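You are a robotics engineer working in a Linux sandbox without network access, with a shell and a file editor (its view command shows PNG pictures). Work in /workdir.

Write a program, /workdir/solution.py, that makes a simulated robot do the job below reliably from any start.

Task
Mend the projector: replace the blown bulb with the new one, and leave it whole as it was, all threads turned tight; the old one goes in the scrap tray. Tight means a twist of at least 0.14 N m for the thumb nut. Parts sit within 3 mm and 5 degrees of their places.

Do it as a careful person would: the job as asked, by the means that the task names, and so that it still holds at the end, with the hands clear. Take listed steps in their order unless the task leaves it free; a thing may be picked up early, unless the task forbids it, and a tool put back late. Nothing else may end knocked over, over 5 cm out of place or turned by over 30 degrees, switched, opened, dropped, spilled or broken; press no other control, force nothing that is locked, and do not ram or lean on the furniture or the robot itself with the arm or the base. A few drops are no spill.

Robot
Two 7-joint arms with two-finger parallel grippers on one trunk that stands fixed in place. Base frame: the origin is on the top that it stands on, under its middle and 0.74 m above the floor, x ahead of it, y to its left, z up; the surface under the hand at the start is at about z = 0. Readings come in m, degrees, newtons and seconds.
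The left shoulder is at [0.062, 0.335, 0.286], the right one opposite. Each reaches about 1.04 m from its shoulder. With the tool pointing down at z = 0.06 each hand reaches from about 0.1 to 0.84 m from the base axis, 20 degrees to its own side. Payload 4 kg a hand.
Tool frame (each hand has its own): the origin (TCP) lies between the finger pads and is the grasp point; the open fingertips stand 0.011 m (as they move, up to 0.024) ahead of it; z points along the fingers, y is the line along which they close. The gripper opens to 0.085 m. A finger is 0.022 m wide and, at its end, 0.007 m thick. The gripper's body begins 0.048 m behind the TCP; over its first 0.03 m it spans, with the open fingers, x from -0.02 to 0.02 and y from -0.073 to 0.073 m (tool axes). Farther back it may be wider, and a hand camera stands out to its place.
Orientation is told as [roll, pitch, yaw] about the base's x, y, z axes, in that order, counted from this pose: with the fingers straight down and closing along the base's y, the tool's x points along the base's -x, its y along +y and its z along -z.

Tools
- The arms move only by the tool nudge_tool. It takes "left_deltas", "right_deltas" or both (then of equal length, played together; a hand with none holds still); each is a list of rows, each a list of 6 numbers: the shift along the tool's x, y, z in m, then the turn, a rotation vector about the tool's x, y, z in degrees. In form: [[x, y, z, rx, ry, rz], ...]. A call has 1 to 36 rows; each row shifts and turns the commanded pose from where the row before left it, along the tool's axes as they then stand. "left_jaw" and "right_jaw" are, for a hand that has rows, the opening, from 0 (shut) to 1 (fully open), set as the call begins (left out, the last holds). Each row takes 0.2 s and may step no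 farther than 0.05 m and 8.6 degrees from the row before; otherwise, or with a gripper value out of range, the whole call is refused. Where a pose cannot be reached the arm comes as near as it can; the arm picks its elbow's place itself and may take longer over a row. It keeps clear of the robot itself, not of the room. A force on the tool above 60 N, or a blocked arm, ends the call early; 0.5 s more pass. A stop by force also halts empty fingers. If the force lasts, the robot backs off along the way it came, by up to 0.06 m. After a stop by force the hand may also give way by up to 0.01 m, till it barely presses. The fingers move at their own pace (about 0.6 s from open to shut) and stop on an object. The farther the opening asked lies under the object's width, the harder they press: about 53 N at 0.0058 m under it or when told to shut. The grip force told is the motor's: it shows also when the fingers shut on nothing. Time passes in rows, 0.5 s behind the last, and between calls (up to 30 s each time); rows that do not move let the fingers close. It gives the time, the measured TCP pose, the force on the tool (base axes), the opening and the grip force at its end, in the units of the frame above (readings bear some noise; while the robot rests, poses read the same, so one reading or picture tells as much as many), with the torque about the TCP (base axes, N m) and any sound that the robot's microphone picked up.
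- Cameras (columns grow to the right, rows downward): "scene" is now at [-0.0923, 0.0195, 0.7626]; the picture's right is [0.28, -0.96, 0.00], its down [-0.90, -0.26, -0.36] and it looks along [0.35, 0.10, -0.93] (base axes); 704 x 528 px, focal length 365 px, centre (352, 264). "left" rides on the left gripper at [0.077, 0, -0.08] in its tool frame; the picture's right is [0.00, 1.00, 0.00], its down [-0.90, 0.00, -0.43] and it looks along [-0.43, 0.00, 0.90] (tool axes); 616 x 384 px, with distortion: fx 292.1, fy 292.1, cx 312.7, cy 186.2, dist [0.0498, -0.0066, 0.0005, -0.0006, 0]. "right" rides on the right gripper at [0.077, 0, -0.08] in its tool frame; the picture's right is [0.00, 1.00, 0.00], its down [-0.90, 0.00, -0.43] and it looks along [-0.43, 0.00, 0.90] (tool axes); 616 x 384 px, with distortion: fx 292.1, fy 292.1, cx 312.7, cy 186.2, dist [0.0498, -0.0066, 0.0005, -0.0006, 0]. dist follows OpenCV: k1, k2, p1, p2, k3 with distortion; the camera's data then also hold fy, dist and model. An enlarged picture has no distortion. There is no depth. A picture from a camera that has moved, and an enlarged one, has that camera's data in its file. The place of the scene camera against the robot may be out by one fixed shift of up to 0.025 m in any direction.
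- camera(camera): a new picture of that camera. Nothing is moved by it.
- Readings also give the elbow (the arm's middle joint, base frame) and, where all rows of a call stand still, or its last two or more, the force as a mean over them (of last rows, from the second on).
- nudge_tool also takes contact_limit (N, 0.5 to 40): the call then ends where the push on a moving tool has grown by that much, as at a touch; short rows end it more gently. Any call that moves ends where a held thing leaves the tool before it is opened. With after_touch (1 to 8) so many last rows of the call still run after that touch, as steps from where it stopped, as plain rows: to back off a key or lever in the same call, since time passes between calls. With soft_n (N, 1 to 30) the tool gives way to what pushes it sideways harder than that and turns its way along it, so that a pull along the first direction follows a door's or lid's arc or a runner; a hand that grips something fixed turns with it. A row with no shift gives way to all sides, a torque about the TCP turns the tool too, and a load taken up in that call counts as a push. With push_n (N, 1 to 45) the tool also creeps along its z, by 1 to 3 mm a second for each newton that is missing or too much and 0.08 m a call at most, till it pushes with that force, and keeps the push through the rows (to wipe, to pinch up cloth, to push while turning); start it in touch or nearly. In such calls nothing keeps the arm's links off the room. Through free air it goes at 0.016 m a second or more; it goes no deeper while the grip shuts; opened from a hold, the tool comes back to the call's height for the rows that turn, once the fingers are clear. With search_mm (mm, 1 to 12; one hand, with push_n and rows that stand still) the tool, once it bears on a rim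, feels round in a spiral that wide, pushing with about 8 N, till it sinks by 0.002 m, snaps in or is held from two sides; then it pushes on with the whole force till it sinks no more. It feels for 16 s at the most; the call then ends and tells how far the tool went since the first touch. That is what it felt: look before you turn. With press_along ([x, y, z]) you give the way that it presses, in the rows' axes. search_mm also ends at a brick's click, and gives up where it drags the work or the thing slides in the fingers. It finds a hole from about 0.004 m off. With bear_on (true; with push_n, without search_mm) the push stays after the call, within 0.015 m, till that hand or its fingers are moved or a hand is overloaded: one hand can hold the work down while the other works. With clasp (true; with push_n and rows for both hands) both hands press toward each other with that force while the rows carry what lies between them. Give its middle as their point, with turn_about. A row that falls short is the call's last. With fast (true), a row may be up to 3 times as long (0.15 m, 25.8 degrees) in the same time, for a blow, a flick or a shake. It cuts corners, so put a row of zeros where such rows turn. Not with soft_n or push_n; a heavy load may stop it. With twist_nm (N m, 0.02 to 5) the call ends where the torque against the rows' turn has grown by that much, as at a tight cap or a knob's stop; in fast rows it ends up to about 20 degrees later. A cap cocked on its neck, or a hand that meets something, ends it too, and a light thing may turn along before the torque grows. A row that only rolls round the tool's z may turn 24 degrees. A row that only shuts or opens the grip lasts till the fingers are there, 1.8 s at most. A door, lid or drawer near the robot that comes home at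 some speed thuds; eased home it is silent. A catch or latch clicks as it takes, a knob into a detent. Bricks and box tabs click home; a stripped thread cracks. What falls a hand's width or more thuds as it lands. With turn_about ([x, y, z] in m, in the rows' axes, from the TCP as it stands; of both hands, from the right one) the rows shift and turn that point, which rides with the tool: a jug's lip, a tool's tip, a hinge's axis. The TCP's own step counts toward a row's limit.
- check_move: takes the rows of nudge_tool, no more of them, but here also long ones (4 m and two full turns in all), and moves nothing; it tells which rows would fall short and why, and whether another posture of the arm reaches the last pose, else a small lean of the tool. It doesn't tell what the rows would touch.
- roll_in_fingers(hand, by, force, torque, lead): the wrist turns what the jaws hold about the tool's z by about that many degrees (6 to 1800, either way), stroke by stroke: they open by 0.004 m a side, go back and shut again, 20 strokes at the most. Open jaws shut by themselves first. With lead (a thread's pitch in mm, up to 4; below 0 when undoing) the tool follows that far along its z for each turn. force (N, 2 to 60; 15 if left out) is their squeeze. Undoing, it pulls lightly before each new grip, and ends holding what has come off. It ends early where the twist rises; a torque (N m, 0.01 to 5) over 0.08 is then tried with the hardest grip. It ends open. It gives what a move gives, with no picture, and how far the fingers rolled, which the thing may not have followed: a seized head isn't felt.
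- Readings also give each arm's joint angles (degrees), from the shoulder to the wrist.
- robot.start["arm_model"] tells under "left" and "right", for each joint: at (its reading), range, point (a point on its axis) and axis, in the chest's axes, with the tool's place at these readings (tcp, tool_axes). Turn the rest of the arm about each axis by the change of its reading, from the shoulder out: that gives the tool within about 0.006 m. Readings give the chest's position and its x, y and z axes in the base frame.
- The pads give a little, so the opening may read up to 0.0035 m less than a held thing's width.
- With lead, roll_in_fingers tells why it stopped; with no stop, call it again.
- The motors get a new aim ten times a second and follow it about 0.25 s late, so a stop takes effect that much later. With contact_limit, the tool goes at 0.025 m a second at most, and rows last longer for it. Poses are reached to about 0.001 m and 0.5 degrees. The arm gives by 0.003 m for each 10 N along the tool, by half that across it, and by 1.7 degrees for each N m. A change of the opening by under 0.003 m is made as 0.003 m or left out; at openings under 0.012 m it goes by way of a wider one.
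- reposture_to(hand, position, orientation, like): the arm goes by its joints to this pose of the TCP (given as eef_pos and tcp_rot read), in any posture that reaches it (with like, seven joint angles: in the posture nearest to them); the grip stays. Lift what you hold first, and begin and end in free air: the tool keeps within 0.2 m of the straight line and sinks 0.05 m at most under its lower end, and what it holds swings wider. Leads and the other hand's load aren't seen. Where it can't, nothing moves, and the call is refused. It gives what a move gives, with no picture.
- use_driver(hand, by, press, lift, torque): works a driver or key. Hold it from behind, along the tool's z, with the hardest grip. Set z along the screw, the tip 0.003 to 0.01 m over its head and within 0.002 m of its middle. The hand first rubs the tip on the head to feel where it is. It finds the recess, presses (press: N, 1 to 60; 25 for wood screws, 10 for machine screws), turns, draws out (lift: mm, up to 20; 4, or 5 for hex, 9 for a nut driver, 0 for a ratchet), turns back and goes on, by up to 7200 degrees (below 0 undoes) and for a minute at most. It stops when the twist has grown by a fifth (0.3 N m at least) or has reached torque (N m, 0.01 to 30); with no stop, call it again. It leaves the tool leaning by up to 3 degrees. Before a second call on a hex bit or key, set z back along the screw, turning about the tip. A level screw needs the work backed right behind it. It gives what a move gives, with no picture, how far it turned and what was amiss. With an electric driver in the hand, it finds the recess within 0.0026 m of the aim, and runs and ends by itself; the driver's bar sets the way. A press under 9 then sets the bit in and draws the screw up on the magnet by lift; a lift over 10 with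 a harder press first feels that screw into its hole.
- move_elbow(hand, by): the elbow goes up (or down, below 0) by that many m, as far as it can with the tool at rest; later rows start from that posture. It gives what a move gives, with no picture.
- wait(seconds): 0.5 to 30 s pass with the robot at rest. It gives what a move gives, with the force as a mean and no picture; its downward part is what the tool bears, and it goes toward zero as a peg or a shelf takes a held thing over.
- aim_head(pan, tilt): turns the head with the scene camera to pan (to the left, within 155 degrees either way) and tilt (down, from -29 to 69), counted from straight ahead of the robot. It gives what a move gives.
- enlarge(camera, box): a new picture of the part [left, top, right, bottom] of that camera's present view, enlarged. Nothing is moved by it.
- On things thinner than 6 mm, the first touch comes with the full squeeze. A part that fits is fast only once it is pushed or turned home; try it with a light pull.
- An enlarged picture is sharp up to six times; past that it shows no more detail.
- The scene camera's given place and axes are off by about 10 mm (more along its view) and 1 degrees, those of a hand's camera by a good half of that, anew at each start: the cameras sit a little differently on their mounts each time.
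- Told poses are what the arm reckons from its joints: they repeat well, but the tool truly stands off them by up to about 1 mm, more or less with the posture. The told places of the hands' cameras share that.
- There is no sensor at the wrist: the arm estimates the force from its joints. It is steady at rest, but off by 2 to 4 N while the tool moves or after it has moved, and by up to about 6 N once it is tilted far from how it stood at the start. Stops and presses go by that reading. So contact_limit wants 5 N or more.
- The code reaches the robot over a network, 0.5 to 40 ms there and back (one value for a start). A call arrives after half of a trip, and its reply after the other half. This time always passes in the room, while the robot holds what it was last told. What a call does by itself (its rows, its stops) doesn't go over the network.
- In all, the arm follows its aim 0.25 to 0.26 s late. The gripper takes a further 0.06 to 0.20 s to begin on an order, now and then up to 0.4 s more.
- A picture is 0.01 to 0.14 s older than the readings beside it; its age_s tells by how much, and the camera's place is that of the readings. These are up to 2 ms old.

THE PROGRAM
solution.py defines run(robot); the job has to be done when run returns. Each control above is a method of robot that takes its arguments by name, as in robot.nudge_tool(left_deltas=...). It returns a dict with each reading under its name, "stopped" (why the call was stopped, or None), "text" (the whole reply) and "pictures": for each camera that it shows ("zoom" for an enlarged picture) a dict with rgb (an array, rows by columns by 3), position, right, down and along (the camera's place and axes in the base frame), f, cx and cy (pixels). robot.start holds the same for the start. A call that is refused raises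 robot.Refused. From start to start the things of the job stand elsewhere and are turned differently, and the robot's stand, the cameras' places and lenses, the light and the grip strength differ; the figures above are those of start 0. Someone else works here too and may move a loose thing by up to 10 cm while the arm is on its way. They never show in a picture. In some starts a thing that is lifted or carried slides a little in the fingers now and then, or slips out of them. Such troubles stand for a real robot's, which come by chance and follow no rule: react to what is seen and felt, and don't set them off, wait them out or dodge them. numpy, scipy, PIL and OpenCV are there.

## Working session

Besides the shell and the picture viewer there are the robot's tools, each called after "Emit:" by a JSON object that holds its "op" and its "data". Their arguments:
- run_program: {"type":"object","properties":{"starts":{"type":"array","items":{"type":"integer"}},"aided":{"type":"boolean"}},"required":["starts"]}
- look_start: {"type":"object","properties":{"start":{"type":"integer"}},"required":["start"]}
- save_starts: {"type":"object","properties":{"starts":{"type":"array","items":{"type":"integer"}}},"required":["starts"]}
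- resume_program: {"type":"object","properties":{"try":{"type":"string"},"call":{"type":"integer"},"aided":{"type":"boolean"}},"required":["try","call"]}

Start 0 reads:
clock: 0.0
left_eef_pos: [0.3561, 0.1215, 0.3783]
left_tcp_rot: [0.0, 0.0, 0.0]
left_wrist_force: [-0.1, 0.1, 0.1]
left_moment: [-0.01, -0.01, -0.01]
left_gripper_width: 0.0853
left_grasp_force: 0.0
left_joint angles: [16.8, 7.6, -21.2, 85.8, 2.7, 87.1, 142.0]
left_elbow: [0.1129, 0.3198, 0.7029]
right_eef_pos: [0.3258, -0.1881, 0.4077]
right_tcp_rot: [0.1, -0.1, -0.1]
right_wrist_force: [0.1, 0.1, 0.0]
right_moment: [0.0, 0.0, 0.0]
right_gripper_width: 0.0853
right_grasp_force: 0.1
right_joint angles: [27.9, -1.8, 0.1, 89.9, -0.1, 91.8, 152.1]
right_elbow: [0.0499, -0.341, 0.706]
chest position: [-0.0001, 0.0001, 0.2859]
chest axes: [[1.0, -0.0002, 0.0], [0.0002, 1.0, 0.0], [0.0, 0.0, 1.0]]
head pan, tilt: [16.1, 68.8]
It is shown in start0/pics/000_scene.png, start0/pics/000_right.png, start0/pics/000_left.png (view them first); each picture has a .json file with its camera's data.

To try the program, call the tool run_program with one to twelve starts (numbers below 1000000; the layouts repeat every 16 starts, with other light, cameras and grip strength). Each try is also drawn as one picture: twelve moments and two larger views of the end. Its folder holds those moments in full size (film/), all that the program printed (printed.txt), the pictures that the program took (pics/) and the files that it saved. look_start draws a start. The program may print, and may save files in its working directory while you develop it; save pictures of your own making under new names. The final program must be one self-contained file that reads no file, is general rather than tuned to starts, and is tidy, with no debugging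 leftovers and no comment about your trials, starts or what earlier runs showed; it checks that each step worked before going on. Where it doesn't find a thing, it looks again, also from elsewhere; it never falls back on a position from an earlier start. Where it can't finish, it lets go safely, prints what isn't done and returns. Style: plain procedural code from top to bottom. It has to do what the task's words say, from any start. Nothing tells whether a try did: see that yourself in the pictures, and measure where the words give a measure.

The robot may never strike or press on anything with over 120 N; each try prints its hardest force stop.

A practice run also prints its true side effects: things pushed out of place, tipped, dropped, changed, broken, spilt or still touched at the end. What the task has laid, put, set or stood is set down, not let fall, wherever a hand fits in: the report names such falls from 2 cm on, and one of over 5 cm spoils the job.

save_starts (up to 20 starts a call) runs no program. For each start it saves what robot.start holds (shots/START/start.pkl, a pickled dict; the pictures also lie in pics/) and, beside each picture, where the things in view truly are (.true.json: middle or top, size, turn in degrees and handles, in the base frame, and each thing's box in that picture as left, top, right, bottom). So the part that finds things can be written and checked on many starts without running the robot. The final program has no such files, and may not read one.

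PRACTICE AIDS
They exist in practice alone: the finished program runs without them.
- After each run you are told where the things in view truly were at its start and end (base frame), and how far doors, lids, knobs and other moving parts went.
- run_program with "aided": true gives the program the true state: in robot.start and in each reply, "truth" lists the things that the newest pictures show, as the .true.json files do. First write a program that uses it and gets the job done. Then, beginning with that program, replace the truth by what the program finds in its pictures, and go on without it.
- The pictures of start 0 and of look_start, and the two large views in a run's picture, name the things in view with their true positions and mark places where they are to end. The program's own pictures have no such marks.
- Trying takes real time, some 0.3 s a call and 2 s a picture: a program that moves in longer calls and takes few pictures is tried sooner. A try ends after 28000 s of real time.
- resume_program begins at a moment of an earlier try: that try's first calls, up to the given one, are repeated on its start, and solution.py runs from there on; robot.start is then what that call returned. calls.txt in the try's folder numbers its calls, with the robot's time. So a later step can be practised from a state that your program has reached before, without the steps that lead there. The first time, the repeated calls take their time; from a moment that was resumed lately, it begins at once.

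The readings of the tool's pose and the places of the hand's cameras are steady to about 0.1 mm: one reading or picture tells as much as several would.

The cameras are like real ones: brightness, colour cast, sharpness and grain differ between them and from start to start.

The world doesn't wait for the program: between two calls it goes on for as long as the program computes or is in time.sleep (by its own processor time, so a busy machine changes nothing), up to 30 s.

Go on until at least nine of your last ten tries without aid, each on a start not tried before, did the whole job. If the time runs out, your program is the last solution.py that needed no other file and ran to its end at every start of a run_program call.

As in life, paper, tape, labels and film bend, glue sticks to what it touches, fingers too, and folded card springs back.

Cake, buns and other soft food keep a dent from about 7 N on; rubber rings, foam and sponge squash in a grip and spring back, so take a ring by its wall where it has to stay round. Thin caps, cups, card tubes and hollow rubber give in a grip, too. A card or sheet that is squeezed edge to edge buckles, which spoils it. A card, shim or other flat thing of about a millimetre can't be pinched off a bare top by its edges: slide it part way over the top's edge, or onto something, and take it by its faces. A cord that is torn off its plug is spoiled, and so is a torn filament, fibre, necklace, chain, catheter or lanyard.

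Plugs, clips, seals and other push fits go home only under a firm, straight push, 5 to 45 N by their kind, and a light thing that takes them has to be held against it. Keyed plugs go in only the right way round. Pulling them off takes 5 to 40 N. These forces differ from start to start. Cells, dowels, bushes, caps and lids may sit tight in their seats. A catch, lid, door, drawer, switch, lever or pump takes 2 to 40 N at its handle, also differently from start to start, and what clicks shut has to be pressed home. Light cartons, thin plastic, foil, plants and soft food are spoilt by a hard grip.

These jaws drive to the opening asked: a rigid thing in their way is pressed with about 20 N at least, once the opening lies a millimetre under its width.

```bash
cd /workdir; ls -laR . | head -50; cat start0/pics/*.json; nproc; free -g; python3 -c "import cv2, scipy, numpy; print(cv2.__version__, scipy.__version__, numpy.__version__)"; pip list 2>/dev/null
```

```text
.:
total 16
drwxr-xr-x  4 agent agent 4096 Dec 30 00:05 .
drwxr-xr-x 22 root  root  4096 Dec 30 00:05 ..
drwxr-xr-x  2 agent agent 4096 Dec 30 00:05 pics
drwxr-xr-x  3 agent agent 4096 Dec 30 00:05 start0

./pics:
total 8
drwxr-xr-x 2 agent agent 4096 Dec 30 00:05 .
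drwxr-xr-x 4 agent agent 4096 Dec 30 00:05 ..

./start0:
total 12
drwxr-xr-x 3 agent agent 4096 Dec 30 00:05 .
drwxr-xr-x 4 agent agent 4096 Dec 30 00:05 ..
drwxr-xr-x 2 agent agent 4096 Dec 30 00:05 pics

./start0/pics:
total 1136
drwxr-xr-x 2 agent agent   4096 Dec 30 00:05 .
drwxr-xr-x 3 agent agent   4096 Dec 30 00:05 ..
-rw-r--r-- 1 agent agent    274 Jan  1  1970 000_left.json
-rw-r--r-- 1 agent agent 298912 Jan  1  1970 000_left.png
-rw-r--r-- 1 agent agent    273 Jan  1  1970 000_right.json
-rw-r--r-- 1 agent agent 262808 Jan  1  1970 000_right.png
-rw-r--r-- 1 agent agent    197 Jan  1  1970 000_scene.json
-rw-r--r-- 1 agent agent 573517 Jan  1  1970 000_scene.png
{"position": [0.2788, 0.1225, 0.4575], "right": [-0.0005, 1.0, -0.001], "down": [0.9027, 0.0008, 0.4303], "along": [0.4303, -0.0006, -0.9027], "f": 292.1, "cx": 312.7, "cy": 186.2, "fy": 292.1, "dist": [0.0498, -0.0066, 0.0005, -0.0006, 0], "model": "radial", "age_s": 0.05}{"position": [0.2495, -0.1884, 0.487], "right": [0.0013, 1.0, 0.0018], "down": [0.9021, -0.0019, 0.4315], "along": [0.4315, 0.001, -0.9021], "f": 292.1, "cx": 312.7, "cy": 186.2, "fy": 292.1, "dist": [0.0498, -0.0066, 0.0005, -0.0006, 0], "model": "radial", "age_s": 0.028}{"position": [-0.0923, 0.0195, 0.7626], "right": [0.2764, -0.961, 0.0], "down": [-0.8957, -0.2576, -0.3624], "along": [0.3482, 0.1002, -0.932], "f": 365.2, "cx": 352.0, "cy": 264.0, "age_s": 0.047}2
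               total        used        free      shared  buff/cache   available
Mem:               3           0           3           0           0           3
Swap:              0           0           0
4.12.0 1.16.1 2.3.5
```

View /workdir/start0/pics/000_scene.png

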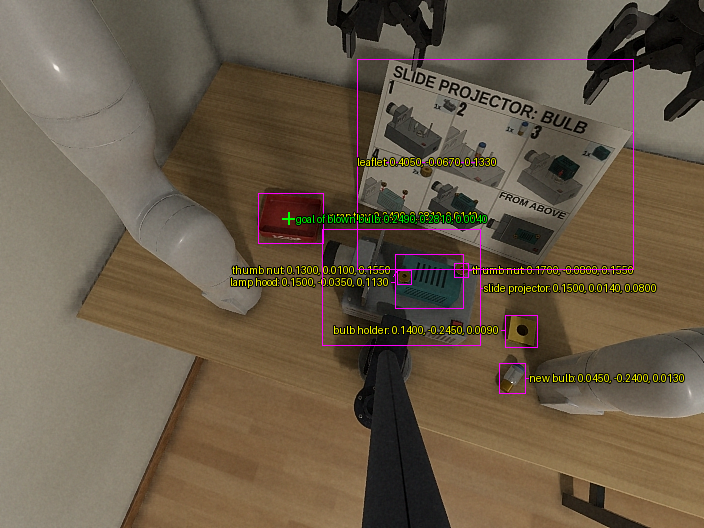

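View /workdir/start0/pics/000_right.png

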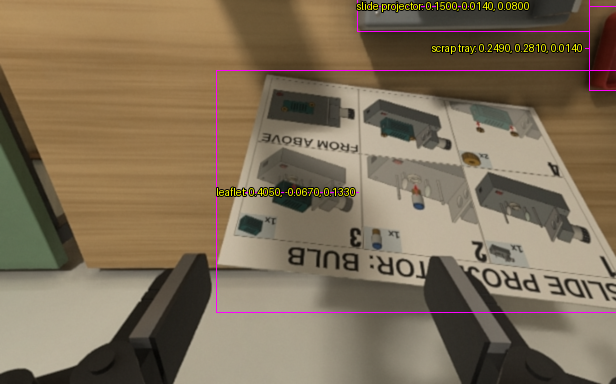

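View /workdir/start0/pics/000_left.png

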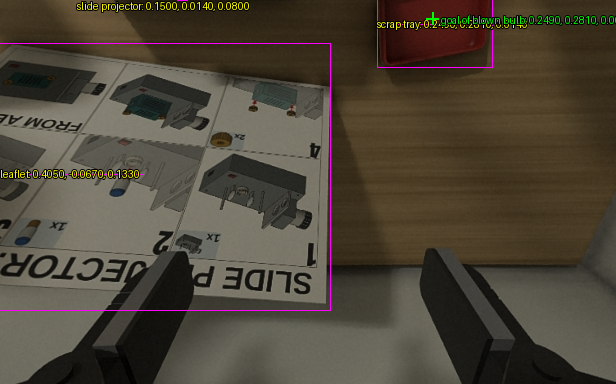

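Emit:
{"op": "save_starts", "data": {"starts": [0,1,2,3,4,5,6,7,8,9,10,11,12,13,14,15]}}

```text
shots/0: start.pkl, pics/000_scene.true.json, pics/000_right.true.json, pics/000_left.true.json
shots/1: start.pkl, pics/000_scene.true.json, pics/000_right.true.json, pics/000_left.true.json
shots/2: start.pkl, pics/000_scene.true.json, pics/000_right.true.json, pics/000_left.true.json
shots/3: start.pkl, pics/000_scene.true.json, pics/000_right.true.json, pics/000_left.true.json
shots/4: start.pkl, pics/000_scene.true.json, pics/000_right.true.json, pics/000_left.true.json
shots/5: start.pkl, pics/000_scene.true.json, pics/000_right.true.json, pics/000_left.true.json
shots/6: start.pkl, pics/000_scene.true.json, pics/000_right.true.json, pics/000_left.true.json
shots/7: start.pkl, pics/000_scene.true.json, pics/000_right.true.json, pics/000_left.true.json
shots/8: start.pkl, pics/000_scene.true.json, pics/000_right.true.json, pics/000_left.true.json
shots/9: start.pkl, pics/000_scene.true.json, pics/000_right.true.json, pics/000_left.true.json
shots/10: start.pkl, pics/000_scene.true.json, pics/000_right.true.json, pics/000_left.true.json
shots/11: start.pkl, pics/000_scene.true.json, pics/000_right.true.json, pics/000_left.true.json
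shots/12: start.pkl, pics/000_scene.true.json, pics/000_right.true.json, pics/000_left.true.json
shots/13: start.pkl, pics/000_scene.true.json, pics/000_right.true.json, pics/000_left.true.json
shots/14: start.pkl, pics/000_scene.true.json, pics/000_right.true.json, pics/000_left.true.json
shots/15: start.pkl, pics/000_scene.true.json, pics/000_right.true.json, pics/000_left.true.json
```

```bash
cd /workdir; ls -R shots/0; cat shots/0/pics/000_scene.true.json; echo; python3 -c "
import pickle
s=pickle.load(open('shots/0/start.pkl','rb'))
for k,v in s.items():
    if k=='pictures':
        for c,p in v.items(): print(c,{a:(b if a!='rgb' else b.shape) for a,b in p.items()})
    else: print(k,':',v)
"
```

```text
shots/0:
pics
start.pkl

shots/0/pics:
000_left.json
000_left.png
000_left.true.json
000_right.json
000_right.png
000_right.true.json
000_scene.json
000_scene.png
000_scene.true.json
{"time_s": 0.0, "things": [{"name": "lamp hood", "centre": [0.15, -0.035, 0.113], "size": [0.104, 0.054, 0.07], "yaw": -90.0, "tilt": 0, "foot_top_z": [0.078, 0.148], "box": [395, 254, 463, 308]}, {"name": "new bulb", "centre": [0.045, -0.24, 0.013], "size": [0.025, 0.025, 0.06], "yaw": 155.0, "tilt": 90, "foot_top_z": [0.0, 0.025], "box": [499, 363, 525, 393]}, {"name": "thumb nut", "centre": [0.13, 0.01, 0.155], "size": [0.022, 0.022, 0.015], "yaw": -90.0, "tilt": 0, "foot_top_z": [0.148, 0.163], "box": [397, 270, 411, 284]}, {"name": "thumb nut", "centre": [0.17, -0.08, 0.155], "size": [0.022, 0.022, 0.015], "yaw": -90.0, "tilt": 0, "foot_top_z": [0.148, 0.163], "box": [454, 263, 468, 277]}, {"name": "proj scrap", "top": [0.249, 0.281, 0.004], "size": [0.124, 0.094], "yaw": -81.0}, {"name": "leaflet", "centre": [0.405, -0.067, 0.133], "size": [0.42, 0.193, 0.265], "yaw": -97.0, "tilt":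 0, "foot_top_z": [0.0, 0.265], "box": [357, 59, 633, 269]}, {"name": "slide projector", "centre": [0.15, 0.014, 0.08], "size": [0.288, 0.15, 0.159], "yaw": -90.0, "tilt": 0, "foot_top_z": [0.0, 0.159], "box": [322, 229, 480, 345]}, {"name": "scrap tray", "centre": [0.249, 0.281, 0.014], "size": [0.13, 0.1, 0.028], "yaw": -81.0, "tilt": 0, "foot_top_z": [0.0, 0.028], "box": [258, 193, 323, 243]}, {"name": "bulb holder", "centre": [0.14, -0.245, 0.009], "size": [0.05, 0.05, 0.018], "yaw": -90.0, "tilt": 0, "foot_top_z": [0.0, 0.018], "box": [505, 315, 537, 347]}]}
stopped : None
text : clock: 0.0
left_eef_pos: [0.3561, 0.1215, 0.3783]
left_tcp_rot: [0.0, 0.0, 0.0]
left_wrist_force: [-0.1, 0.1, 0.1]
left_moment: [-0.01, -0.01, -0.01]
left_gripper_width: 0.0853
left_grasp_force: 0.0
left_joint angles: [16.8, 7.6, -21.2, 85.8, 2.7, 87.1, 142.0]
left_elbow: [0.1129, 0.3198, 0.7029]
right_eef_pos: [0.3258, -0.1881, 0.4077]
right_tcp_rot: [0.1, -0.1, -0.1]
right_wrist_force: [0.1, 0.1, 0.0]
right_moment: [0.0, 0.0, 0.0]
right_gripper_width: 0.0853
right_grasp_force: 0.1
right_joint angles: [27.9, -1.8, 0.1, 89.9, -0.1, 91.8, 152.1]
right_elbow: [0.0499, -0.341, 0.706]
chest position: [-0.0001, 0.0001, 0.2859]
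chest axes: [[1.0, -0.0002, 0.0], [0.0002, 1.0, 0.0], [0.0, 0.0, 1.0]]
head pan, tilt: [16.1, 68.8]
clock : 0.0
left_eef_pos : [0.3561, 0.1215, 0.3783]
left_tcp_rot : [0.0, 0.0, 0.0]
left_wrist_force : [-0.1, 0.1, 0.1]
left_moment : [-0.01, -0.01, -0.01]
left_gripper_width : 0.0853
left_grasp_force : 0.0
left_joint angles : [16.8, 7.6, -21.2, 85.8, 2.7, 87.1, 142.0]
left_elbow : [0.1129, 0.3198, 0.7029]
right_eef_pos : [0.3258, -0.1881, 0.4077]
right_tcp_rot : [0.1, -0.1, -0.1]
right_wrist_force : [0.1, 0.1, 0.0]
right_moment : [0.0, 0.0, 0.0]
right_gripper_width : 0.0853
right_grasp_force : 0.1
right_joint angles : [27.9, -1.8, 0.1, 89.9, -0.1, 91.8, 152.1]
right_elbow : [0.0499, -0.341, 0.706]
chest position : [-0.0001, 0.0001, 0.2859]
chest axes : [[1.0, -0.0002, 0.0], [0.0002, 1.0, 0.0], [0.0, 0.0, 1.0]]
head pan, tilt : [16.1, 68.8]
scene {'position': array([-0.0923,  0.0195,  0.7626]), 'right': array([ 0.2764, -0.961 ,  0.    ]), 'down': array([-0.8957, -0.2576, -0.3624]), 'along': array([ 0.3482,  0.1002, -0.932 ]), 'f': 365.2, 'cx': 352.0, 'cy': 264.0, 'age_s': 0.047, 'rgb': (528, 704, 3)}
right {'position': array([ 0.2495, -0.1884,  0.487 ]), 'right': array([0.0013, 1.    , 0.0018]), 'down': array([ 0.9021, -0.0019,  0.4315]), 'along': array([ 0.4315,  0.001 , -0.9021]), 'f': 292.1, 'cx': 312.7, 'cy': 186.2, 'fy': 292.1, 'dist': array([ 0.0498, -0.0066,  0.0005, -0.0006,  0.    ]), 'model': 'radial', 'age_s': 0.028, 'rgb': (384, 616, 3)}
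left {'position': array([0.2788, 0.1225, 0.4575]), 'right': array([-5.e-04,  1.e+00, -1.e-03]), 'down': array([9.027e-01, 8.000e-04, 4.303e-01]), 'along': array([ 4.303e-01, -6.000e-04, -9.027e-01]), 'f': 292.1, 'cx': 312.7, 'cy': 186.2, 'fy': 292.1, 'dist': array([ 0.0498, -0.0066,  0.0005, -0.0006,  0.    ]), 'model': 'radial', 'age_s': 0.05, 'rgb': (384, 616, 3)}
arm_model : {'left': {'at': [16.85, 7.57, -21.17, 85.8, 2.74, 87.11, 142.02], 'range': [[-175.0, 175.0], [-126.0, 126.0], [-175.0, 175.0], [2.0, 145.0], [-175.0, 175.0], [-117.0, 117.0], [-175.0, 175.0]], 'point': [[0.06, 0.33, -0.1283], [0.0616, 0.3351, 0.0], [0.0899, 0.3332, 0.2086], [0.1125, 0.3202, 0.4174], [0.2727, 0.187, 0.4074], [0.356, 0.1218, 0.4021], [0.356, 0.1216, 0.2346]], 'axis': [[0.0, 0.0, -1.0], [0.2898, 0.9571, 0.0], [0.1261, -0.0382, 0.9913], [0.6129, 0.7888, -0.0476], [0.7872, -0.6147, -0.0498], [0.6154, 0.7882, 0.0003], [0.0007, -0.0002, -1.0]], 'slides': [False, False, False, False, False, False, False], 'tcp': [0.3561, 0.1216, 0.0926], 'tool_axes': [[-1.0, 0.0001, -0.0007], [0.0001, 1.0, -0.0002], [0.0007, -0.0002, -1.0]]}, 'right': {'at': [27.87, -1.84, 0.1, 89.86, -0.06, 91.83, 152.13], 'range': [[-175.0, 175.0], [-126.0, 126.0], [-175.0, 175.0], [2.0, 145.0], [-175.0, 175.0], [-117.0, 117.0], [-175.0, 175.0]], 'point': [[0.06, -0.33, -0.1283], [0.0625, -0.3348, 0.0], [0.0595, -0.3436, 0.2103], [0.0505, -0.3411, 0.4206], [0.2319, -0.2384, 0.4278], [0.3255, -0.1889, 0.4315], [0.3257, -0.1884, 0.264]], 'axis': [[0.0, 0.0, 1.0], [-0.4674, 0.884, 0.0], [0.0285, 0.015, -0.9995], [-0.4659, 0.8848, 0.0001], [-0.8843, -0.4656, -0.0346], [-0.4659, 0.8848, 0.001], [-0.0019, -0.0022, 1.0]], 'slides': [False, False, False, False, False, False, False], 'tcp': [0.326, -0.1881, 0.122], 'tool_axes':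 [[-1.0, 0.0017, -0.0019], [0.0017, 1.0, 0.0022], [0.0019, 0.0022, -1.0]]}}
```

```bash
cd /workdir; python3 -c "
import json,pickle
for i in range(16):
    t=json.load(open(f'shots/{i}/pics/000_scene.true.json'))
    s=pickle.load(open(f'shots/{i}/start.pkl','rb'))
    print('---',i, s.get('head pan, tilt'), s['left_eef_pos'], s['right_eef_pos'], s['chest position'])
    L=t if isinstance(t,list) else t.get('things',t)
    for o in L: print('   ',{k:v for k,v in o.items() if k not in ('box',)})
"
python3 -c "
import cv2,numpy as np
ims=[cv2.imread(f'/workdir/shots/{i}/pics/000_scene.png') for i in range(16)]
for k in range(4):
    a=ims[4*k:4*k+4]
    cv2.imwrite(f'/workdir/pics/m{k}.png',np.vstack([np.hstack(a[:2]),np.hstack(a[2:])]))
"
```

```text
--- 0 [16.1, 68.8] [0.3561, 0.1215, 0.3783] [0.3258, -0.1881, 0.4077] [-0.0001, 0.0001, 0.2859]
    {'name': 'lamp hood', 'centre': [0.15, -0.035, 0.113], 'size': [0.104, 0.054, 0.07], 'yaw': -90.0, 'tilt': 0, 'foot_top_z': [0.078, 0.148]}
    {'name': 'new bulb', 'centre': [0.045, -0.24, 0.013], 'size': [0.025, 0.025, 0.06], 'yaw': 155.0, 'tilt': 90, 'foot_top_z': [0.0, 0.025]}
    {'name': 'thumb nut', 'centre': [0.13, 0.01, 0.155], 'size': [0.022, 0.022, 0.015], 'yaw': -90.0, 'tilt': 0, 'foot_top_z': [0.148, 0.163]}
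    {'name': 'thumb nut', 'centre': [0.17, -0.08, 0.155], 'size': [0.022, 0.022, 0.015], 'yaw': -90.0, 'tilt': 0, 'foot_top_z': [0.148, 0.163]}
    {'name': 'proj scrap', 'top': [0.249, 0.281, 0.004], 'size': [0.124, 0.094], 'yaw': -81.0}
    {'name': 'leaflet', 'centre': [0.405, -0.067, 0.133], 'size': [0.42, 0.193, 0.265], 'yaw': -97.0, 'tilt': 0, 'foot_top_z': [0.0, 0.265]}
    {'name': 'slide projector', 'centre': [0.15, 0.014, 0.08], 'size': [0.288, 0.15, 0.159], 'yaw': -90.0, 'tilt': 0, 'foot_top_z': [0.0, 0.159]}
    {'name': 'scrap tray', 'centre': [0.249, 0.281, 0.014], 'size': [0.13, 0.1, 0.028], 'yaw': -81.0, 'tilt': 0, 'foot_top_z': [0.0, 0.028]}
    {'name': 'bulb holder', 'centre': [0.14, -0.245, 0.009], 'size': [0.05, 0.05, 0.018], 'yaw': -90.0, 'tilt': 0, 'foot_top_z': [0.0, 0.018]}
--- 1 [-17.1, 66.3] [0.4211, 0.4148, 0.4041] [0.3729, 0.0558, 0.4435] [0.0, 0.0001, 0.286]
    {'name': 'lamp hood', 'centre': [0.15, 0.135, 0.113], 'size': [0.104, 0.054, 0.07], 'yaw': 90.0, 'tilt': 0, 'foot_top_z': [0.078, 0.148]}
    {'name': 'new bulb', 'centre': [0.283, 0.121, 0.013], 'size': [0.025, 0.025, 0.06], 'yaw': -54.0, 'tilt': 90, 'foot_top_z': [0.0, 0.025]}
    {'name': 'thumb nut', 'centre': [0.17, 0.09, 0.155], 'size': [0.022, 0.022, 0.015], 'yaw': 90.0, 'tilt': 0, 'foot_top_z': [0.148, 0.163]}
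    {'name': 'thumb nut', 'centre': [0.13, 0.18, 0.155], 'size': [0.022, 0.022, 0.015], 'yaw': 90.0, 'tilt': 0, 'foot_top_z': [0.148, 0.163]}
    {'name': 'proj scrap', 'top': [0.161, -0.178, 0.004], 'size': [0.124, 0.094], 'yaw': 95.0}
--- 2 [-21.1, 68.2] [0.327, 0.4341, 0.4467] [0.3756, 0.0228, 0.3919] [0.0001, -0.0, 0.2858]
    {'name': 'lamp hood', 'centre': [0.15, 0.135, 0.113], 'size': [0.104, 0.054, 0.07], 'yaw': 90.0, 'tilt': 0, 'foot_top_z': [0.078, 0.148]}
    {'name': 'new bulb', 'centre': [0.3, 0.177, 0.013], 'size': [0.025, 0.025, 0.06], 'yaw': 114.0, 'tilt': 90, 'foot_top_z': [0.0, 0.025]}
    {'name': 'thumb nut', 'centre': [0.17, 0.09, 0.155], 'size': [0.022, 0.022, 0.015], 'yaw': 90.0, 'tilt': 0, 'foot_top_z': [0.148, 0.163]}
    {'name': 'thumb nut', 'centre': [0.13, 0.18, 0.155], 'size': [0.022, 0.022, 0.015], 'yaw': 90.0, 'tilt': 0, 'foot_top_z': [0.148, 0.163]}
    {'name': 'proj scrap', 'top': [0.064, -0.166, 0.004], 'size': [0.124, 0.094], 'yaw': 99.0}
    {'name': 'slide projector', 'centre': [0.15, 0.086, 0.08], 'size': [0.288, 0.15, 0.159], 'yaw': 90.0, 'tilt': 0, 'foot_top_z': [0.0, 0.159]}
--- 3 [17.8, 65.7] [0.3518, 0.1331, 0.4003] [0.3372, -0.1666, 0.417] [0.0002, 0.0, 0.2858]
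    {'name': 'lamp hood', 'centre': [0.15, -0.035, 0.113], 'size': [0.104, 0.054, 0.07], 'yaw': -90.0, 'tilt': 0, 'foot_top_z': [0.078, 0.148]}
    {'name': 'new bulb', 'centre': [0.234, -0.215, 0.013], 'size': [0.025, 0.025, 0.06], 'yaw': -104.0, 'tilt': 90, 'foot_top_z': [0.0, 0.025]}
    {'name': 'thumb nut', 'centre': [0.13, 0.01, 0.155], 'size': [0.022, 0.022, 0.015], 'yaw': -90.0, 'tilt': 0, 'foot_top_z': [0.148, 0.163]}
    {'name': 'thumb nut', 'centre': [0.17, -0.08, 0.155], 'size': [0.022, 0.022, 0.015], 'yaw': -90.0, 'tilt': 0, 'foot_top_z': [0.148, 0.163]}
    {'name': 'proj scrap', 'top': [0.276, 0.303, 0.004], 'size': [0.124, 0.094], 'yaw': -79.0}
    {'name': 'leaflet', 'centre': [0.431, -0.133, 0.133], 'size': [0.42, 0.193, 0.265], 'yaw': -103.0, 'tilt': 0, 'foot_top_z': [0.0, 0.265]}
    {'name': 'slide projector', 'centre': [0.15, 0.014, 0.08], 'size': [0.288, 0.15, 0.159], 'yaw': -90.0, 'tilt': 0, 'foot_top_z': [0.0, 0.159]}
    {'name': 'scrap tray', 'centre': [0.276, 0.303, 0.014], 'size': [0.13, 0.1, 0.028], 'yaw': -79.0, 'tilt': 0, 'foot_top_z': [0.0, 0.028]}
--- 4 [6.9, 63.1] [0.3358, 0.1691, 0.4326] [0.3327, -0.1756, 0.4169] [0.0, 0.0001, 0.2857]
    {'name': 'lamp hood', 'centre': [0.15, -0.035, 0.113], 'size': [0.104, 0.054, 0.07], 'yaw': -90.0, 'tilt': 0, 'foot_top_z': [0.078, 0.148]}
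    {'name': 'new bulb', 'centre': [0.004, -0.144, 0.013], 'size': [0.025, 0.025, 0.06], 'yaw': 100.0, 'tilt': 90, 'foot_top_z': [0.0, 0.025]}
    {'name': 'thumb nut', 'centre': [0.13, 0.01, 0.155], 'size': [0.022, 0.022, 0.015], 'yaw': -90.0, 'tilt': 0, 'foot_top_z': [0.148, 0.163]}
    {'name': 'thumb nut', 'centre': [0.17, -0.08, 0.155], 'size': [0.022, 0.022, 0.015], 'yaw': -90.0, 'tilt': 0, 'foot_top_z': [0.148, 0.163]}
    {'name': 'proj scrap', 'top': [0.211, 0.302, 0.004], 'size': [0.124, 0.094], 'yaw': -66.0}
    {'name': 'leaflet', 'centre': [0.482, -0.09, 0.133], 'size': [0.42, 0.193, 0.265], 'yaw': -109.0, 'tilt': 0, 'foot_top_z': [0.0, 0.265]}
    {'name': 'slide projector', 'centre': [0.15, 0.014, 0.08], 'size': [0.288, 0.15, 0.159], 'yaw': -90.0, 'tilt': 0, 'foot_top_z': [0.0, 0.159]}
--- 5 [13.1, 66.2] [0.3614, 0.4054, 0.4172] [0.4595, 0.0188, 0.3794] [0.0, -0.0001, 0.2857]
    {'name': 'lamp hood', 'centre': [0.15, 0.135, 0.113], 'size': [0.104, 0.054, 0.07], 'yaw': 90.0, 'tilt': 0, 'foot_top_z': [0.078, 0.148]}
    {'name': 'new bulb', 'centre': [0.229, 0.41, 0.013], 'size': [0.025, 0.025, 0.06], 'yaw': 51.0, 'tilt': 90, 'foot_top_z': [0.0, 0.025]}
    {'name': 'thumb nut', 'centre': [0.17, 0.09, 0.155], 'size': [0.022, 0.022, 0.015], 'yaw': 90.0, 'tilt': 0, 'foot_top_z': [0.148, 0.163]}
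    {'name': 'thumb nut', 'centre': [0.13, 0.18, 0.155], 'size': [0.022, 0.022, 0.015], 'yaw': 90.0, 'tilt': 0, 'foot_top_z': [0.148, 0.163]}
    {'name': 'proj scrap', 'top': [0.214, -0.192, 0.004], 'size': [0.124, 0.094], 'yaw': 82.0}
--- 6 [-2.1, 63.6] [0.3371, 0.1669, 0.4103] [0.3438, -0.1527, 0.3913] [-0.0, 0.0, 0.2859]
    {'name': 'lamp hood', 'centre': [0.15, -0.035, 0.113], 'size': [0.104, 0.054, 0.07], 'yaw': -90.0, 'tilt': 0, 'foot_top_z': [0.078, 0.148]}
    {'name': 'new bulb', 'centre': [0.273, -0.112, 0.013], 'size': [0.025, 0.025, 0.06], 'yaw': 177.0, 'tilt': 90, 'foot_top_z': [0.0, 0.025]}
    {'name': 'thumb nut', 'centre': [0.13, 0.01, 0.155], 'size': [0.022, 0.022, 0.015], 'yaw': -90.0, 'tilt': 0, 'foot_top_z': [0.148, 0.163]}
    {'name': 'thumb nut', 'centre': [0.17, -0.08, 0.155], 'size': [0.022, 0.022, 0.015], 'yaw': -90.0, 'tilt': 0, 'foot_top_z': [0.148, 0.163]}
    {'name': 'proj scrap', 'top': [0.307, 0.287, 0.004], 'size': [0.124, 0.094], 'yaw': -82.0}
    {'name': 'leaflet', 'centre': [0.475, -0.151, 0.133], 'size': [0.42, 0.193, 0.265], 'yaw': -79.0, 'tilt': 0, 'foot_top_z': [0.0, 0.265]}
    {'name': 'scrap tray', 'centre': [0.307, 0.287, 0.014], 'size': [0.13, 0.1, 0.028], 'yaw': -82.0, 'tilt': 0, 'foot_top_z': [0.0, 0.028]}
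    {'name': 'slide projector', 'centre': [0.15, 0.014, 0.08], 'size': [0.288, 0.15, 0.159], 'yaw': -90.0, 'tilt': 0, 'foot_top_z': [0.0, 0.159]}
    {'name': 'bulb holder', 'centre': [0.14, -0.245, 0.009], 'size': [0.05, 0.05, 0.018], 'yaw': -90.0, 'tilt': 0, 'foot_top_z': [0.0, 0.018]}
--- 7 [-18.0, 66.8] [0.364, 0.0951, 0.4329] [0.2895, -0.2399, 0.4385] [-0.0, -0.0001, 0.2858]
    {'name': 'lamp hood', 'centre': [0.2, -0.015, 0.113], 'size': [0.104, 0.054, 0.07], 'yaw': 90.0, 'tilt': 0, 'foot_top_z': [0.078, 0.148]}
    {'name': 'new bulb', 'centre': [0.109, 0.146, 0.013], 'size': [0.025, 0.025, 0.06], 'yaw': 90.0, 'tilt': 90, 'foot_top_z': [0.0, 0.025]}
    {'name': 'thumb nut', 'centre': [0.22, -0.06, 0.155], 'size': [0.022, 0.022, 0.015], 'yaw': 90.0, 'tilt': 0, 'foot_top_z': [0.148, 0.163]}
    {'name': 'thumb nut', 'centre': [0.18, 0.03, 0.155], 'size': [0.022, 0.022, 0.015], 'yaw': 90.0, 'tilt': 0, 'foot_top_z': [0.148, 0.163]}
    {'name': 'proj scrap', 'top': [0.272, -0.321, 0.004], 'size': [0.124, 0.094], 'yaw': 96.0}
    {'name': 'scrap tray', 'centre': [0.272, -0.321, 0.014], 'size': [0.13, 0.1, 0.028], 'yaw': 96.0, 'tilt': 0, 'foot_top_z': [0.0, 0.028]}
    {'name': 'slide projector', 'centre': [0.2, -0.064, 0.08], 'size': [0.288, 0.15, 0.159], 'yaw': 90.0, 'tilt': 0, 'foot_top_z': [0.0, 0.159]}
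--- 8 [19.7, 68.1] [0.3335, 0.4293, 0.4238] [0.3759, 0.0117, 0.4421] [-0.0, -0.0, 0.2858]
    {'name': 'lamp hood', 'centre': [0.2, 0.185, 0.113], 'size': [0.104, 0.054, 0.07], 'yaw': 90.0, 'tilt': 0, 'foot_top_z': [0.078, 0.148]}
    {'name': 'new bulb', 'centre': [0.319, 0.08, 0.013], 'size': [0.025, 0.025, 0.06], 'yaw': -147.0, 'tilt': 90, 'foot_top_z': [0.0, 0.025]}
    {'name': 'thumb nut', 'centre': [0.22, 0.14, 0.155], 'size': [0.022, 0.022, 0.015], 'yaw': 90.0, 'tilt': 0, 'foot_top_z': [0.148, 0.163]}
    {'name': 'thumb nut', 'centre': [0.18, 0.23, 0.155], 'size': [0.022, 0.022, 0.015], 'yaw': 90.0, 'tilt': 0, 'foot_top_z': [0.148, 0.163]}
    {'name': 'proj scrap', 'top': [0.23, -0.156, 0.004], 'size': [0.124, 0.094], 'yaw': 116.0}
    {'name': 'bulb holder', 'centre': [0.21, 0.395, 0.009], 'size': [0.05, 0.05, 0.018], 'yaw': 90.0, 'tilt': 0, 'foot_top_z': [0.0, 0.018]}
--- 9 [-14.4, 68.8] [0.3677, 0.5554, 0.3821] [0.4578, 0.0434, 0.3677] [-0.0001, -0.0, 0.286]
    {'name': 'lamp hood', 'centre': [0.2, 0.185, 0.113], 'size': [0.104, 0.054, 0.07], 'yaw': 90.0, 'tilt': 0, 'foot_top_z': [0.078, 0.148]}
    {'name': 'new bulb', 'centre': [0.29, 0.315, 0.013], 'size': [0.025, 0.025, 0.06], 'yaw': -13.0, 'tilt': 90, 'foot_top_z': [0.0, 0.025]}
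    {'name': 'thumb nut', 'centre': [0.22, 0.14, 0.155], 'size': [0.022, 0.022, 0.015], 'yaw': 90.0, 'tilt': 0, 'foot_top_z': [0.148, 0.163]}
    {'name': 'thumb nut', 'centre': [0.18, 0.23, 0.155], 'size': [0.022, 0.022, 0.015], 'yaw': 90.0, 'tilt': 0, 'foot_top_z': [0.148, 0.163]}
    {'name': 'proj scrap', 'top': [0.272, -0.173, 0.004], 'size': [0.124, 0.094], 'yaw': 87.0}
    {'name': 'slide projector', 'centre': [0.2, 0.136, 0.08], 'size': [0.288, 0.15, 0.159], 'yaw': 90.0, 'tilt': 0, 'foot_top_z': [0.0, 0.159]}
    {'name': 'bulb holder', 'centre': [0.21, 0.395, 0.009], 'size': [0.05, 0.05, 0.018], 'yaw': 90.0, 'tilt': 0, 'foot_top_z': [0.0, 0.018]}
--- 10 [7.1, 70.2] [0.3338, 0.5187, 0.4017] [0.3691, 0.0728, 0.4111] [-0.0001, -0.0, 0.2858]
    {'name': 'lamp hood', 'centre': [0.2, 0.135, 0.113], 'size': [0.104, 0.054, 0.07], 'yaw': 90.0, 'tilt': 0, 'foot_top_z': [0.078, 0.148]}
    {'name': 'new bulb', 'centre': [0.071, 0.206, 0.013], 'size': [0.025, 0.025, 0.06], 'yaw': -44.0, 'tilt': 90, 'foot_top_z': [0.0, 0.025]}
    {'name': 'thumb nut', 'centre': [0.22, 0.09, 0.155], 'size': [0.022, 0.022, 0.015], 'yaw': 90.0, 'tilt': 0, 'foot_top_z': [0.148, 0.163]}
    {'name': 'thumb nut', 'centre': [0.18, 0.18, 0.155], 'size': [0.022, 0.022, 0.015], 'yaw': 90.0, 'tilt': 0, 'foot_top_z': [0.148, 0.163]}
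    {'name': 'proj scrap', 'top': [0.125, -0.179, 0.004], 'size': [0.124, 0.094], 'yaw': 117.0}
    {'name': 'slide projector', 'centre': [0.2, 0.086, 0.08], 'size': [0.288, 0.15, 0.159], 'yaw': 90.0, 'tilt': 0, 'foot_top_z': [0.0, 0.159]}
    {'name': 'bulb holder', 'centre': [0.21, 0.345, 0.009], 'size': [0.05, 0.05, 0.018], 'yaw': 90.0, 'tilt': 0, 'foot_top_z': [0.0, 0.018]}
--- 11 [-22.8, 68.8] [0.4243, 0.5008, 0.3687] [0.373, 0.0478, 0.3191] [-0.0001, 0.0, 0.2859]
    {'name': 'lamp hood', 'centre': [0.15, 0.135, 0.113], 'size': [0.104, 0.054, 0.07], 'yaw': 90.0, 'tilt': 0, 'foot_top_z': [0.078, 0.148]}
    {'name': 'new bulb', 'centre': [0.019, 0.174, 0.013], 'size': [0.025, 0.025, 0.06], 'yaw': 103.0, 'tilt': 90, 'foot_top_z': [0.0, 0.025]}
    {'name': 'thumb nut', 'centre': [0.17, 0.09, 0.155], 'size': [0.022, 0.022, 0.015], 'yaw': 90.0, 'tilt': 0, 'foot_top_z': [0.148, 0.163]}
    {'name': 'thumb nut', 'centre': [0.13, 0.18, 0.155], 'size': [0.022, 0.022, 0.015], 'yaw': 90.0, 'tilt': 0, 'foot_top_z': [0.148, 0.163]}
    {'name': 'proj scrap', 'top': [0.085, -0.185, 0.004], 'size': [0.124, 0.094], 'yaw': 96.0}
    {'name': 'slide projector', 'centre': [0.15, 0.086, 0.08], 'size': [0.288, 0.15, 0.159], 'yaw': 90.0, 'tilt': 0, 'foot_top_z': [0.0, 0.159]}
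--- 12 [-2.1, 59.8] [0.3549, 0.1249, 0.4475] [0.4053, -0.2172, 0.4001] [-0.0001, -0.0001, 0.286]
    {'name': 'lamp hood', 'centre': [0.15, -0.035, 0.113], 'size': [0.104, 0.054, 0.07], 'yaw': -90.0, 'tilt': 0, 'foot_top_z': [0.078, 0.148]}
    {'name': 'new bulb', 'centre': [0.126, -0.183, 0.013], 'size': [0.025, 0.025, 0.06], 'yaw': 13.0, 'tilt': 90, 'foot_top_z': [0.0, 0.025]}
    {'name': 'thumb nut', 'centre': [0.13, 0.01, 0.155], 'size': [0.022, 0.022, 0.015], 'yaw': -90.0, 'tilt': 0, 'foot_top_z': [0.148, 0.163]}
    {'name': 'thumb nut', 'centre': [0.17, -0.08, 0.155], 'size': [0.022, 0.022, 0.015], 'yaw': -90.0, 'tilt': 0, 'foot_top_z': [0.148, 0.163]}
    {'name': 'proj scrap', 'top': [0.202, 0.254, 0.004], 'size': [0.124, 0.094], 'yaw': -93.0}
    {'name': 'leaflet', 'centre': [0.47, 0.09, 0.133], 'size': [0.42, 0.193, 0.265], 'yaw': -86.0, 'tilt': 0, 'foot_top_z': [0.0, 0.265]}
--- 13 [13.0, 57.9] [0.3891, 0.4918, 0.3832] [0.3763, 0.0035, 0.3192] [-0.0001, -0.0002, 0.2857]
    {'name': 'lamp hood', 'centre': [0.2, 0.185, 0.113], 'size': [0.104, 0.054, 0.07], 'yaw': 90.0, 'tilt': 0, 'foot_top_z': [0.078, 0.148]}
    {'name': 'new bulb', 'centre': [0.295, 0.493, 0.013], 'size': [0.025, 0.025, 0.06], 'yaw': -49.0, 'tilt': 90, 'foot_top_z': [0.0, 0.025]}
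    {'name': 'thumb nut', 'centre': [0.22, 0.14, 0.155], 'size': [0.022, 0.022, 0.015], 'yaw': 90.0, 'tilt': 0, 'foot_top_z': [0.148, 0.163]}
    {'name': 'thumb nut', 'centre': [0.18, 0.23, 0.155], 'size': [0.022, 0.022, 0.015], 'yaw': 90.0, 'tilt': 0, 'foot_top_z': [0.148, 0.163]}
    {'name': 'proj scrap', 'top': [0.198, -0.143, 0.004], 'size': [0.124, 0.094], 'yaw': 103.0}
    {'name': 'slide projector', 'centre': [0.2, 0.136, 0.08], 'size': [0.288, 0.15, 0.159], 'yaw': 90.0, 'tilt': 0, 'foot_top_z': [0.0, 0.159]}
    {'name': 'scrap tray', 'centre': [0.198, -0.143, 0.014], 'size': [0.13, 0.1, 0.028], 'yaw': 103.0, 'tilt': 0, 'foot_top_z': [0.0, 0.028]}
    {'name': 'bulb holder', 'centre': [0.21, 0.395, 0.009], 'size': [0.05, 0.05, 0.018], 'yaw': 90.0, 'tilt': 0, 'foot_top_z': [0.0, 0.018]}
--- 14 [-6.4, 67.0] [0.3251, 0.4353, 0.4274] [0.3711, 0.0602, 0.319] [-0.0, 0.0001, 0.286]
    {'name': 'lamp hood', 'centre': [0.15, 0.135, 0.113], 'size': [0.104, 0.054, 0.07], 'yaw': 90.0, 'tilt': 0, 'foot_top_z': [0.078, 0.148]}
    {'name': 'new bulb', 'centre': [0.286, 0.324, 0.013], 'size': [0.025, 0.025, 0.06], 'yaw': -83.0, 'tilt': 90, 'foot_top_z': [0.0, 0.025]}
    {'name': 'thumb nut', 'centre': [0.17, 0.09, 0.155], 'size': [0.022, 0.022, 0.015], 'yaw': 90.0, 'tilt': 0, 'foot_top_z': [0.148, 0.163]}
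    {'name': 'thumb nut', 'centre': [0.13, 0.18, 0.155], 'size': [0.022, 0.022, 0.015], 'yaw': 90.0, 'tilt': 0, 'foot_top_z': [0.148, 0.163]}
    {'name': 'proj scrap', 'top': [0.228, -0.203, 0.004], 'size': [0.124, 0.094], 'yaw': 64.0}
    {'name': 'slide projector', 'centre': [0.15, 0.086, 0.08], 'size': [0.288, 0.15, 0.159], 'yaw': 90.0, 'tilt': 0, 'foot_top_z': [0.0, 0.159]}
    {'name': 'scrap tray', 'centre': [0.228, -0.203, 0.014], 'size': [0.13, 0.1, 0.028], 'yaw': 64.0, 'tilt': 0, 'foot_top_z': [0.0, 0.028]}
--- 15 [16.4, 65.1] [0.3613, 0.1043, 0.3554] [0.3296, -0.1813, 0.4062] [0.0001, 0.0, 0.2859]
    {'name': 'lamp hood', 'centre': [0.15, -0.035, 0.113], 'size': [0.104, 0.054, 0.07], 'yaw': -90.0, 'tilt': 0, 'foot_top_z': [0.078, 0.148]}
    {'name': 'new bulb', 'centre': [0.224, -0.21, 0.013], 'size': [0.025, 0.025, 0.06], 'yaw': 5.0, 'tilt': 90, 'foot_top_z': [0.0, 0.025]}
    {'name': 'thumb nut', 'centre': [0.13, 0.01, 0.155], 'size': [0.022, 0.022, 0.015], 'yaw': -90.0, 'tilt': 0, 'foot_top_z': [0.148, 0.163]}
    {'name': 'thumb nut', 'centre': [0.17, -0.08, 0.155], 'size': [0.022, 0.022, 0.015], 'yaw': -90.0, 'tilt': 0, 'foot_top_z': [0.148, 0.163]}
    {'name': 'proj scrap', 'top': [0.26, 0.287, 0.004], 'size': [0.124, 0.094], 'yaw': -101.0}
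    {'name': 'leaflet', 'centre': [0.47, -0.071, 0.133], 'size': [0.42, 0.193, 0.265], 'yaw': -110.0, 'tilt': 0, 'foot_top_z': [0.0, 0.265]}
    {'name': 'slide projector', 'centre': [0.15, 0.014, 0.08], 'size': [0.288, 0.15, 0.159], 'yaw': -90.0, 'tilt': 0, 'foot_top_z': [0.0, 0.159]}
    {'name': 'scrap tray', 'centre': [0.26, 0.287, 0.014], 'size': [0.13, 0.1, 0.028], 'yaw': -101.0, 'tilt': 0, 'foot_top_z': [0.0, 0.028]}
    {'name': 'bulb holder', 'centre': [0.14, -0.245, 0.009], 'size': [0.05, 0.05, 0.018], 'yaw': -90.0, 'tilt': 0, 'foot_top_z': [0.0, 0.018]}
```

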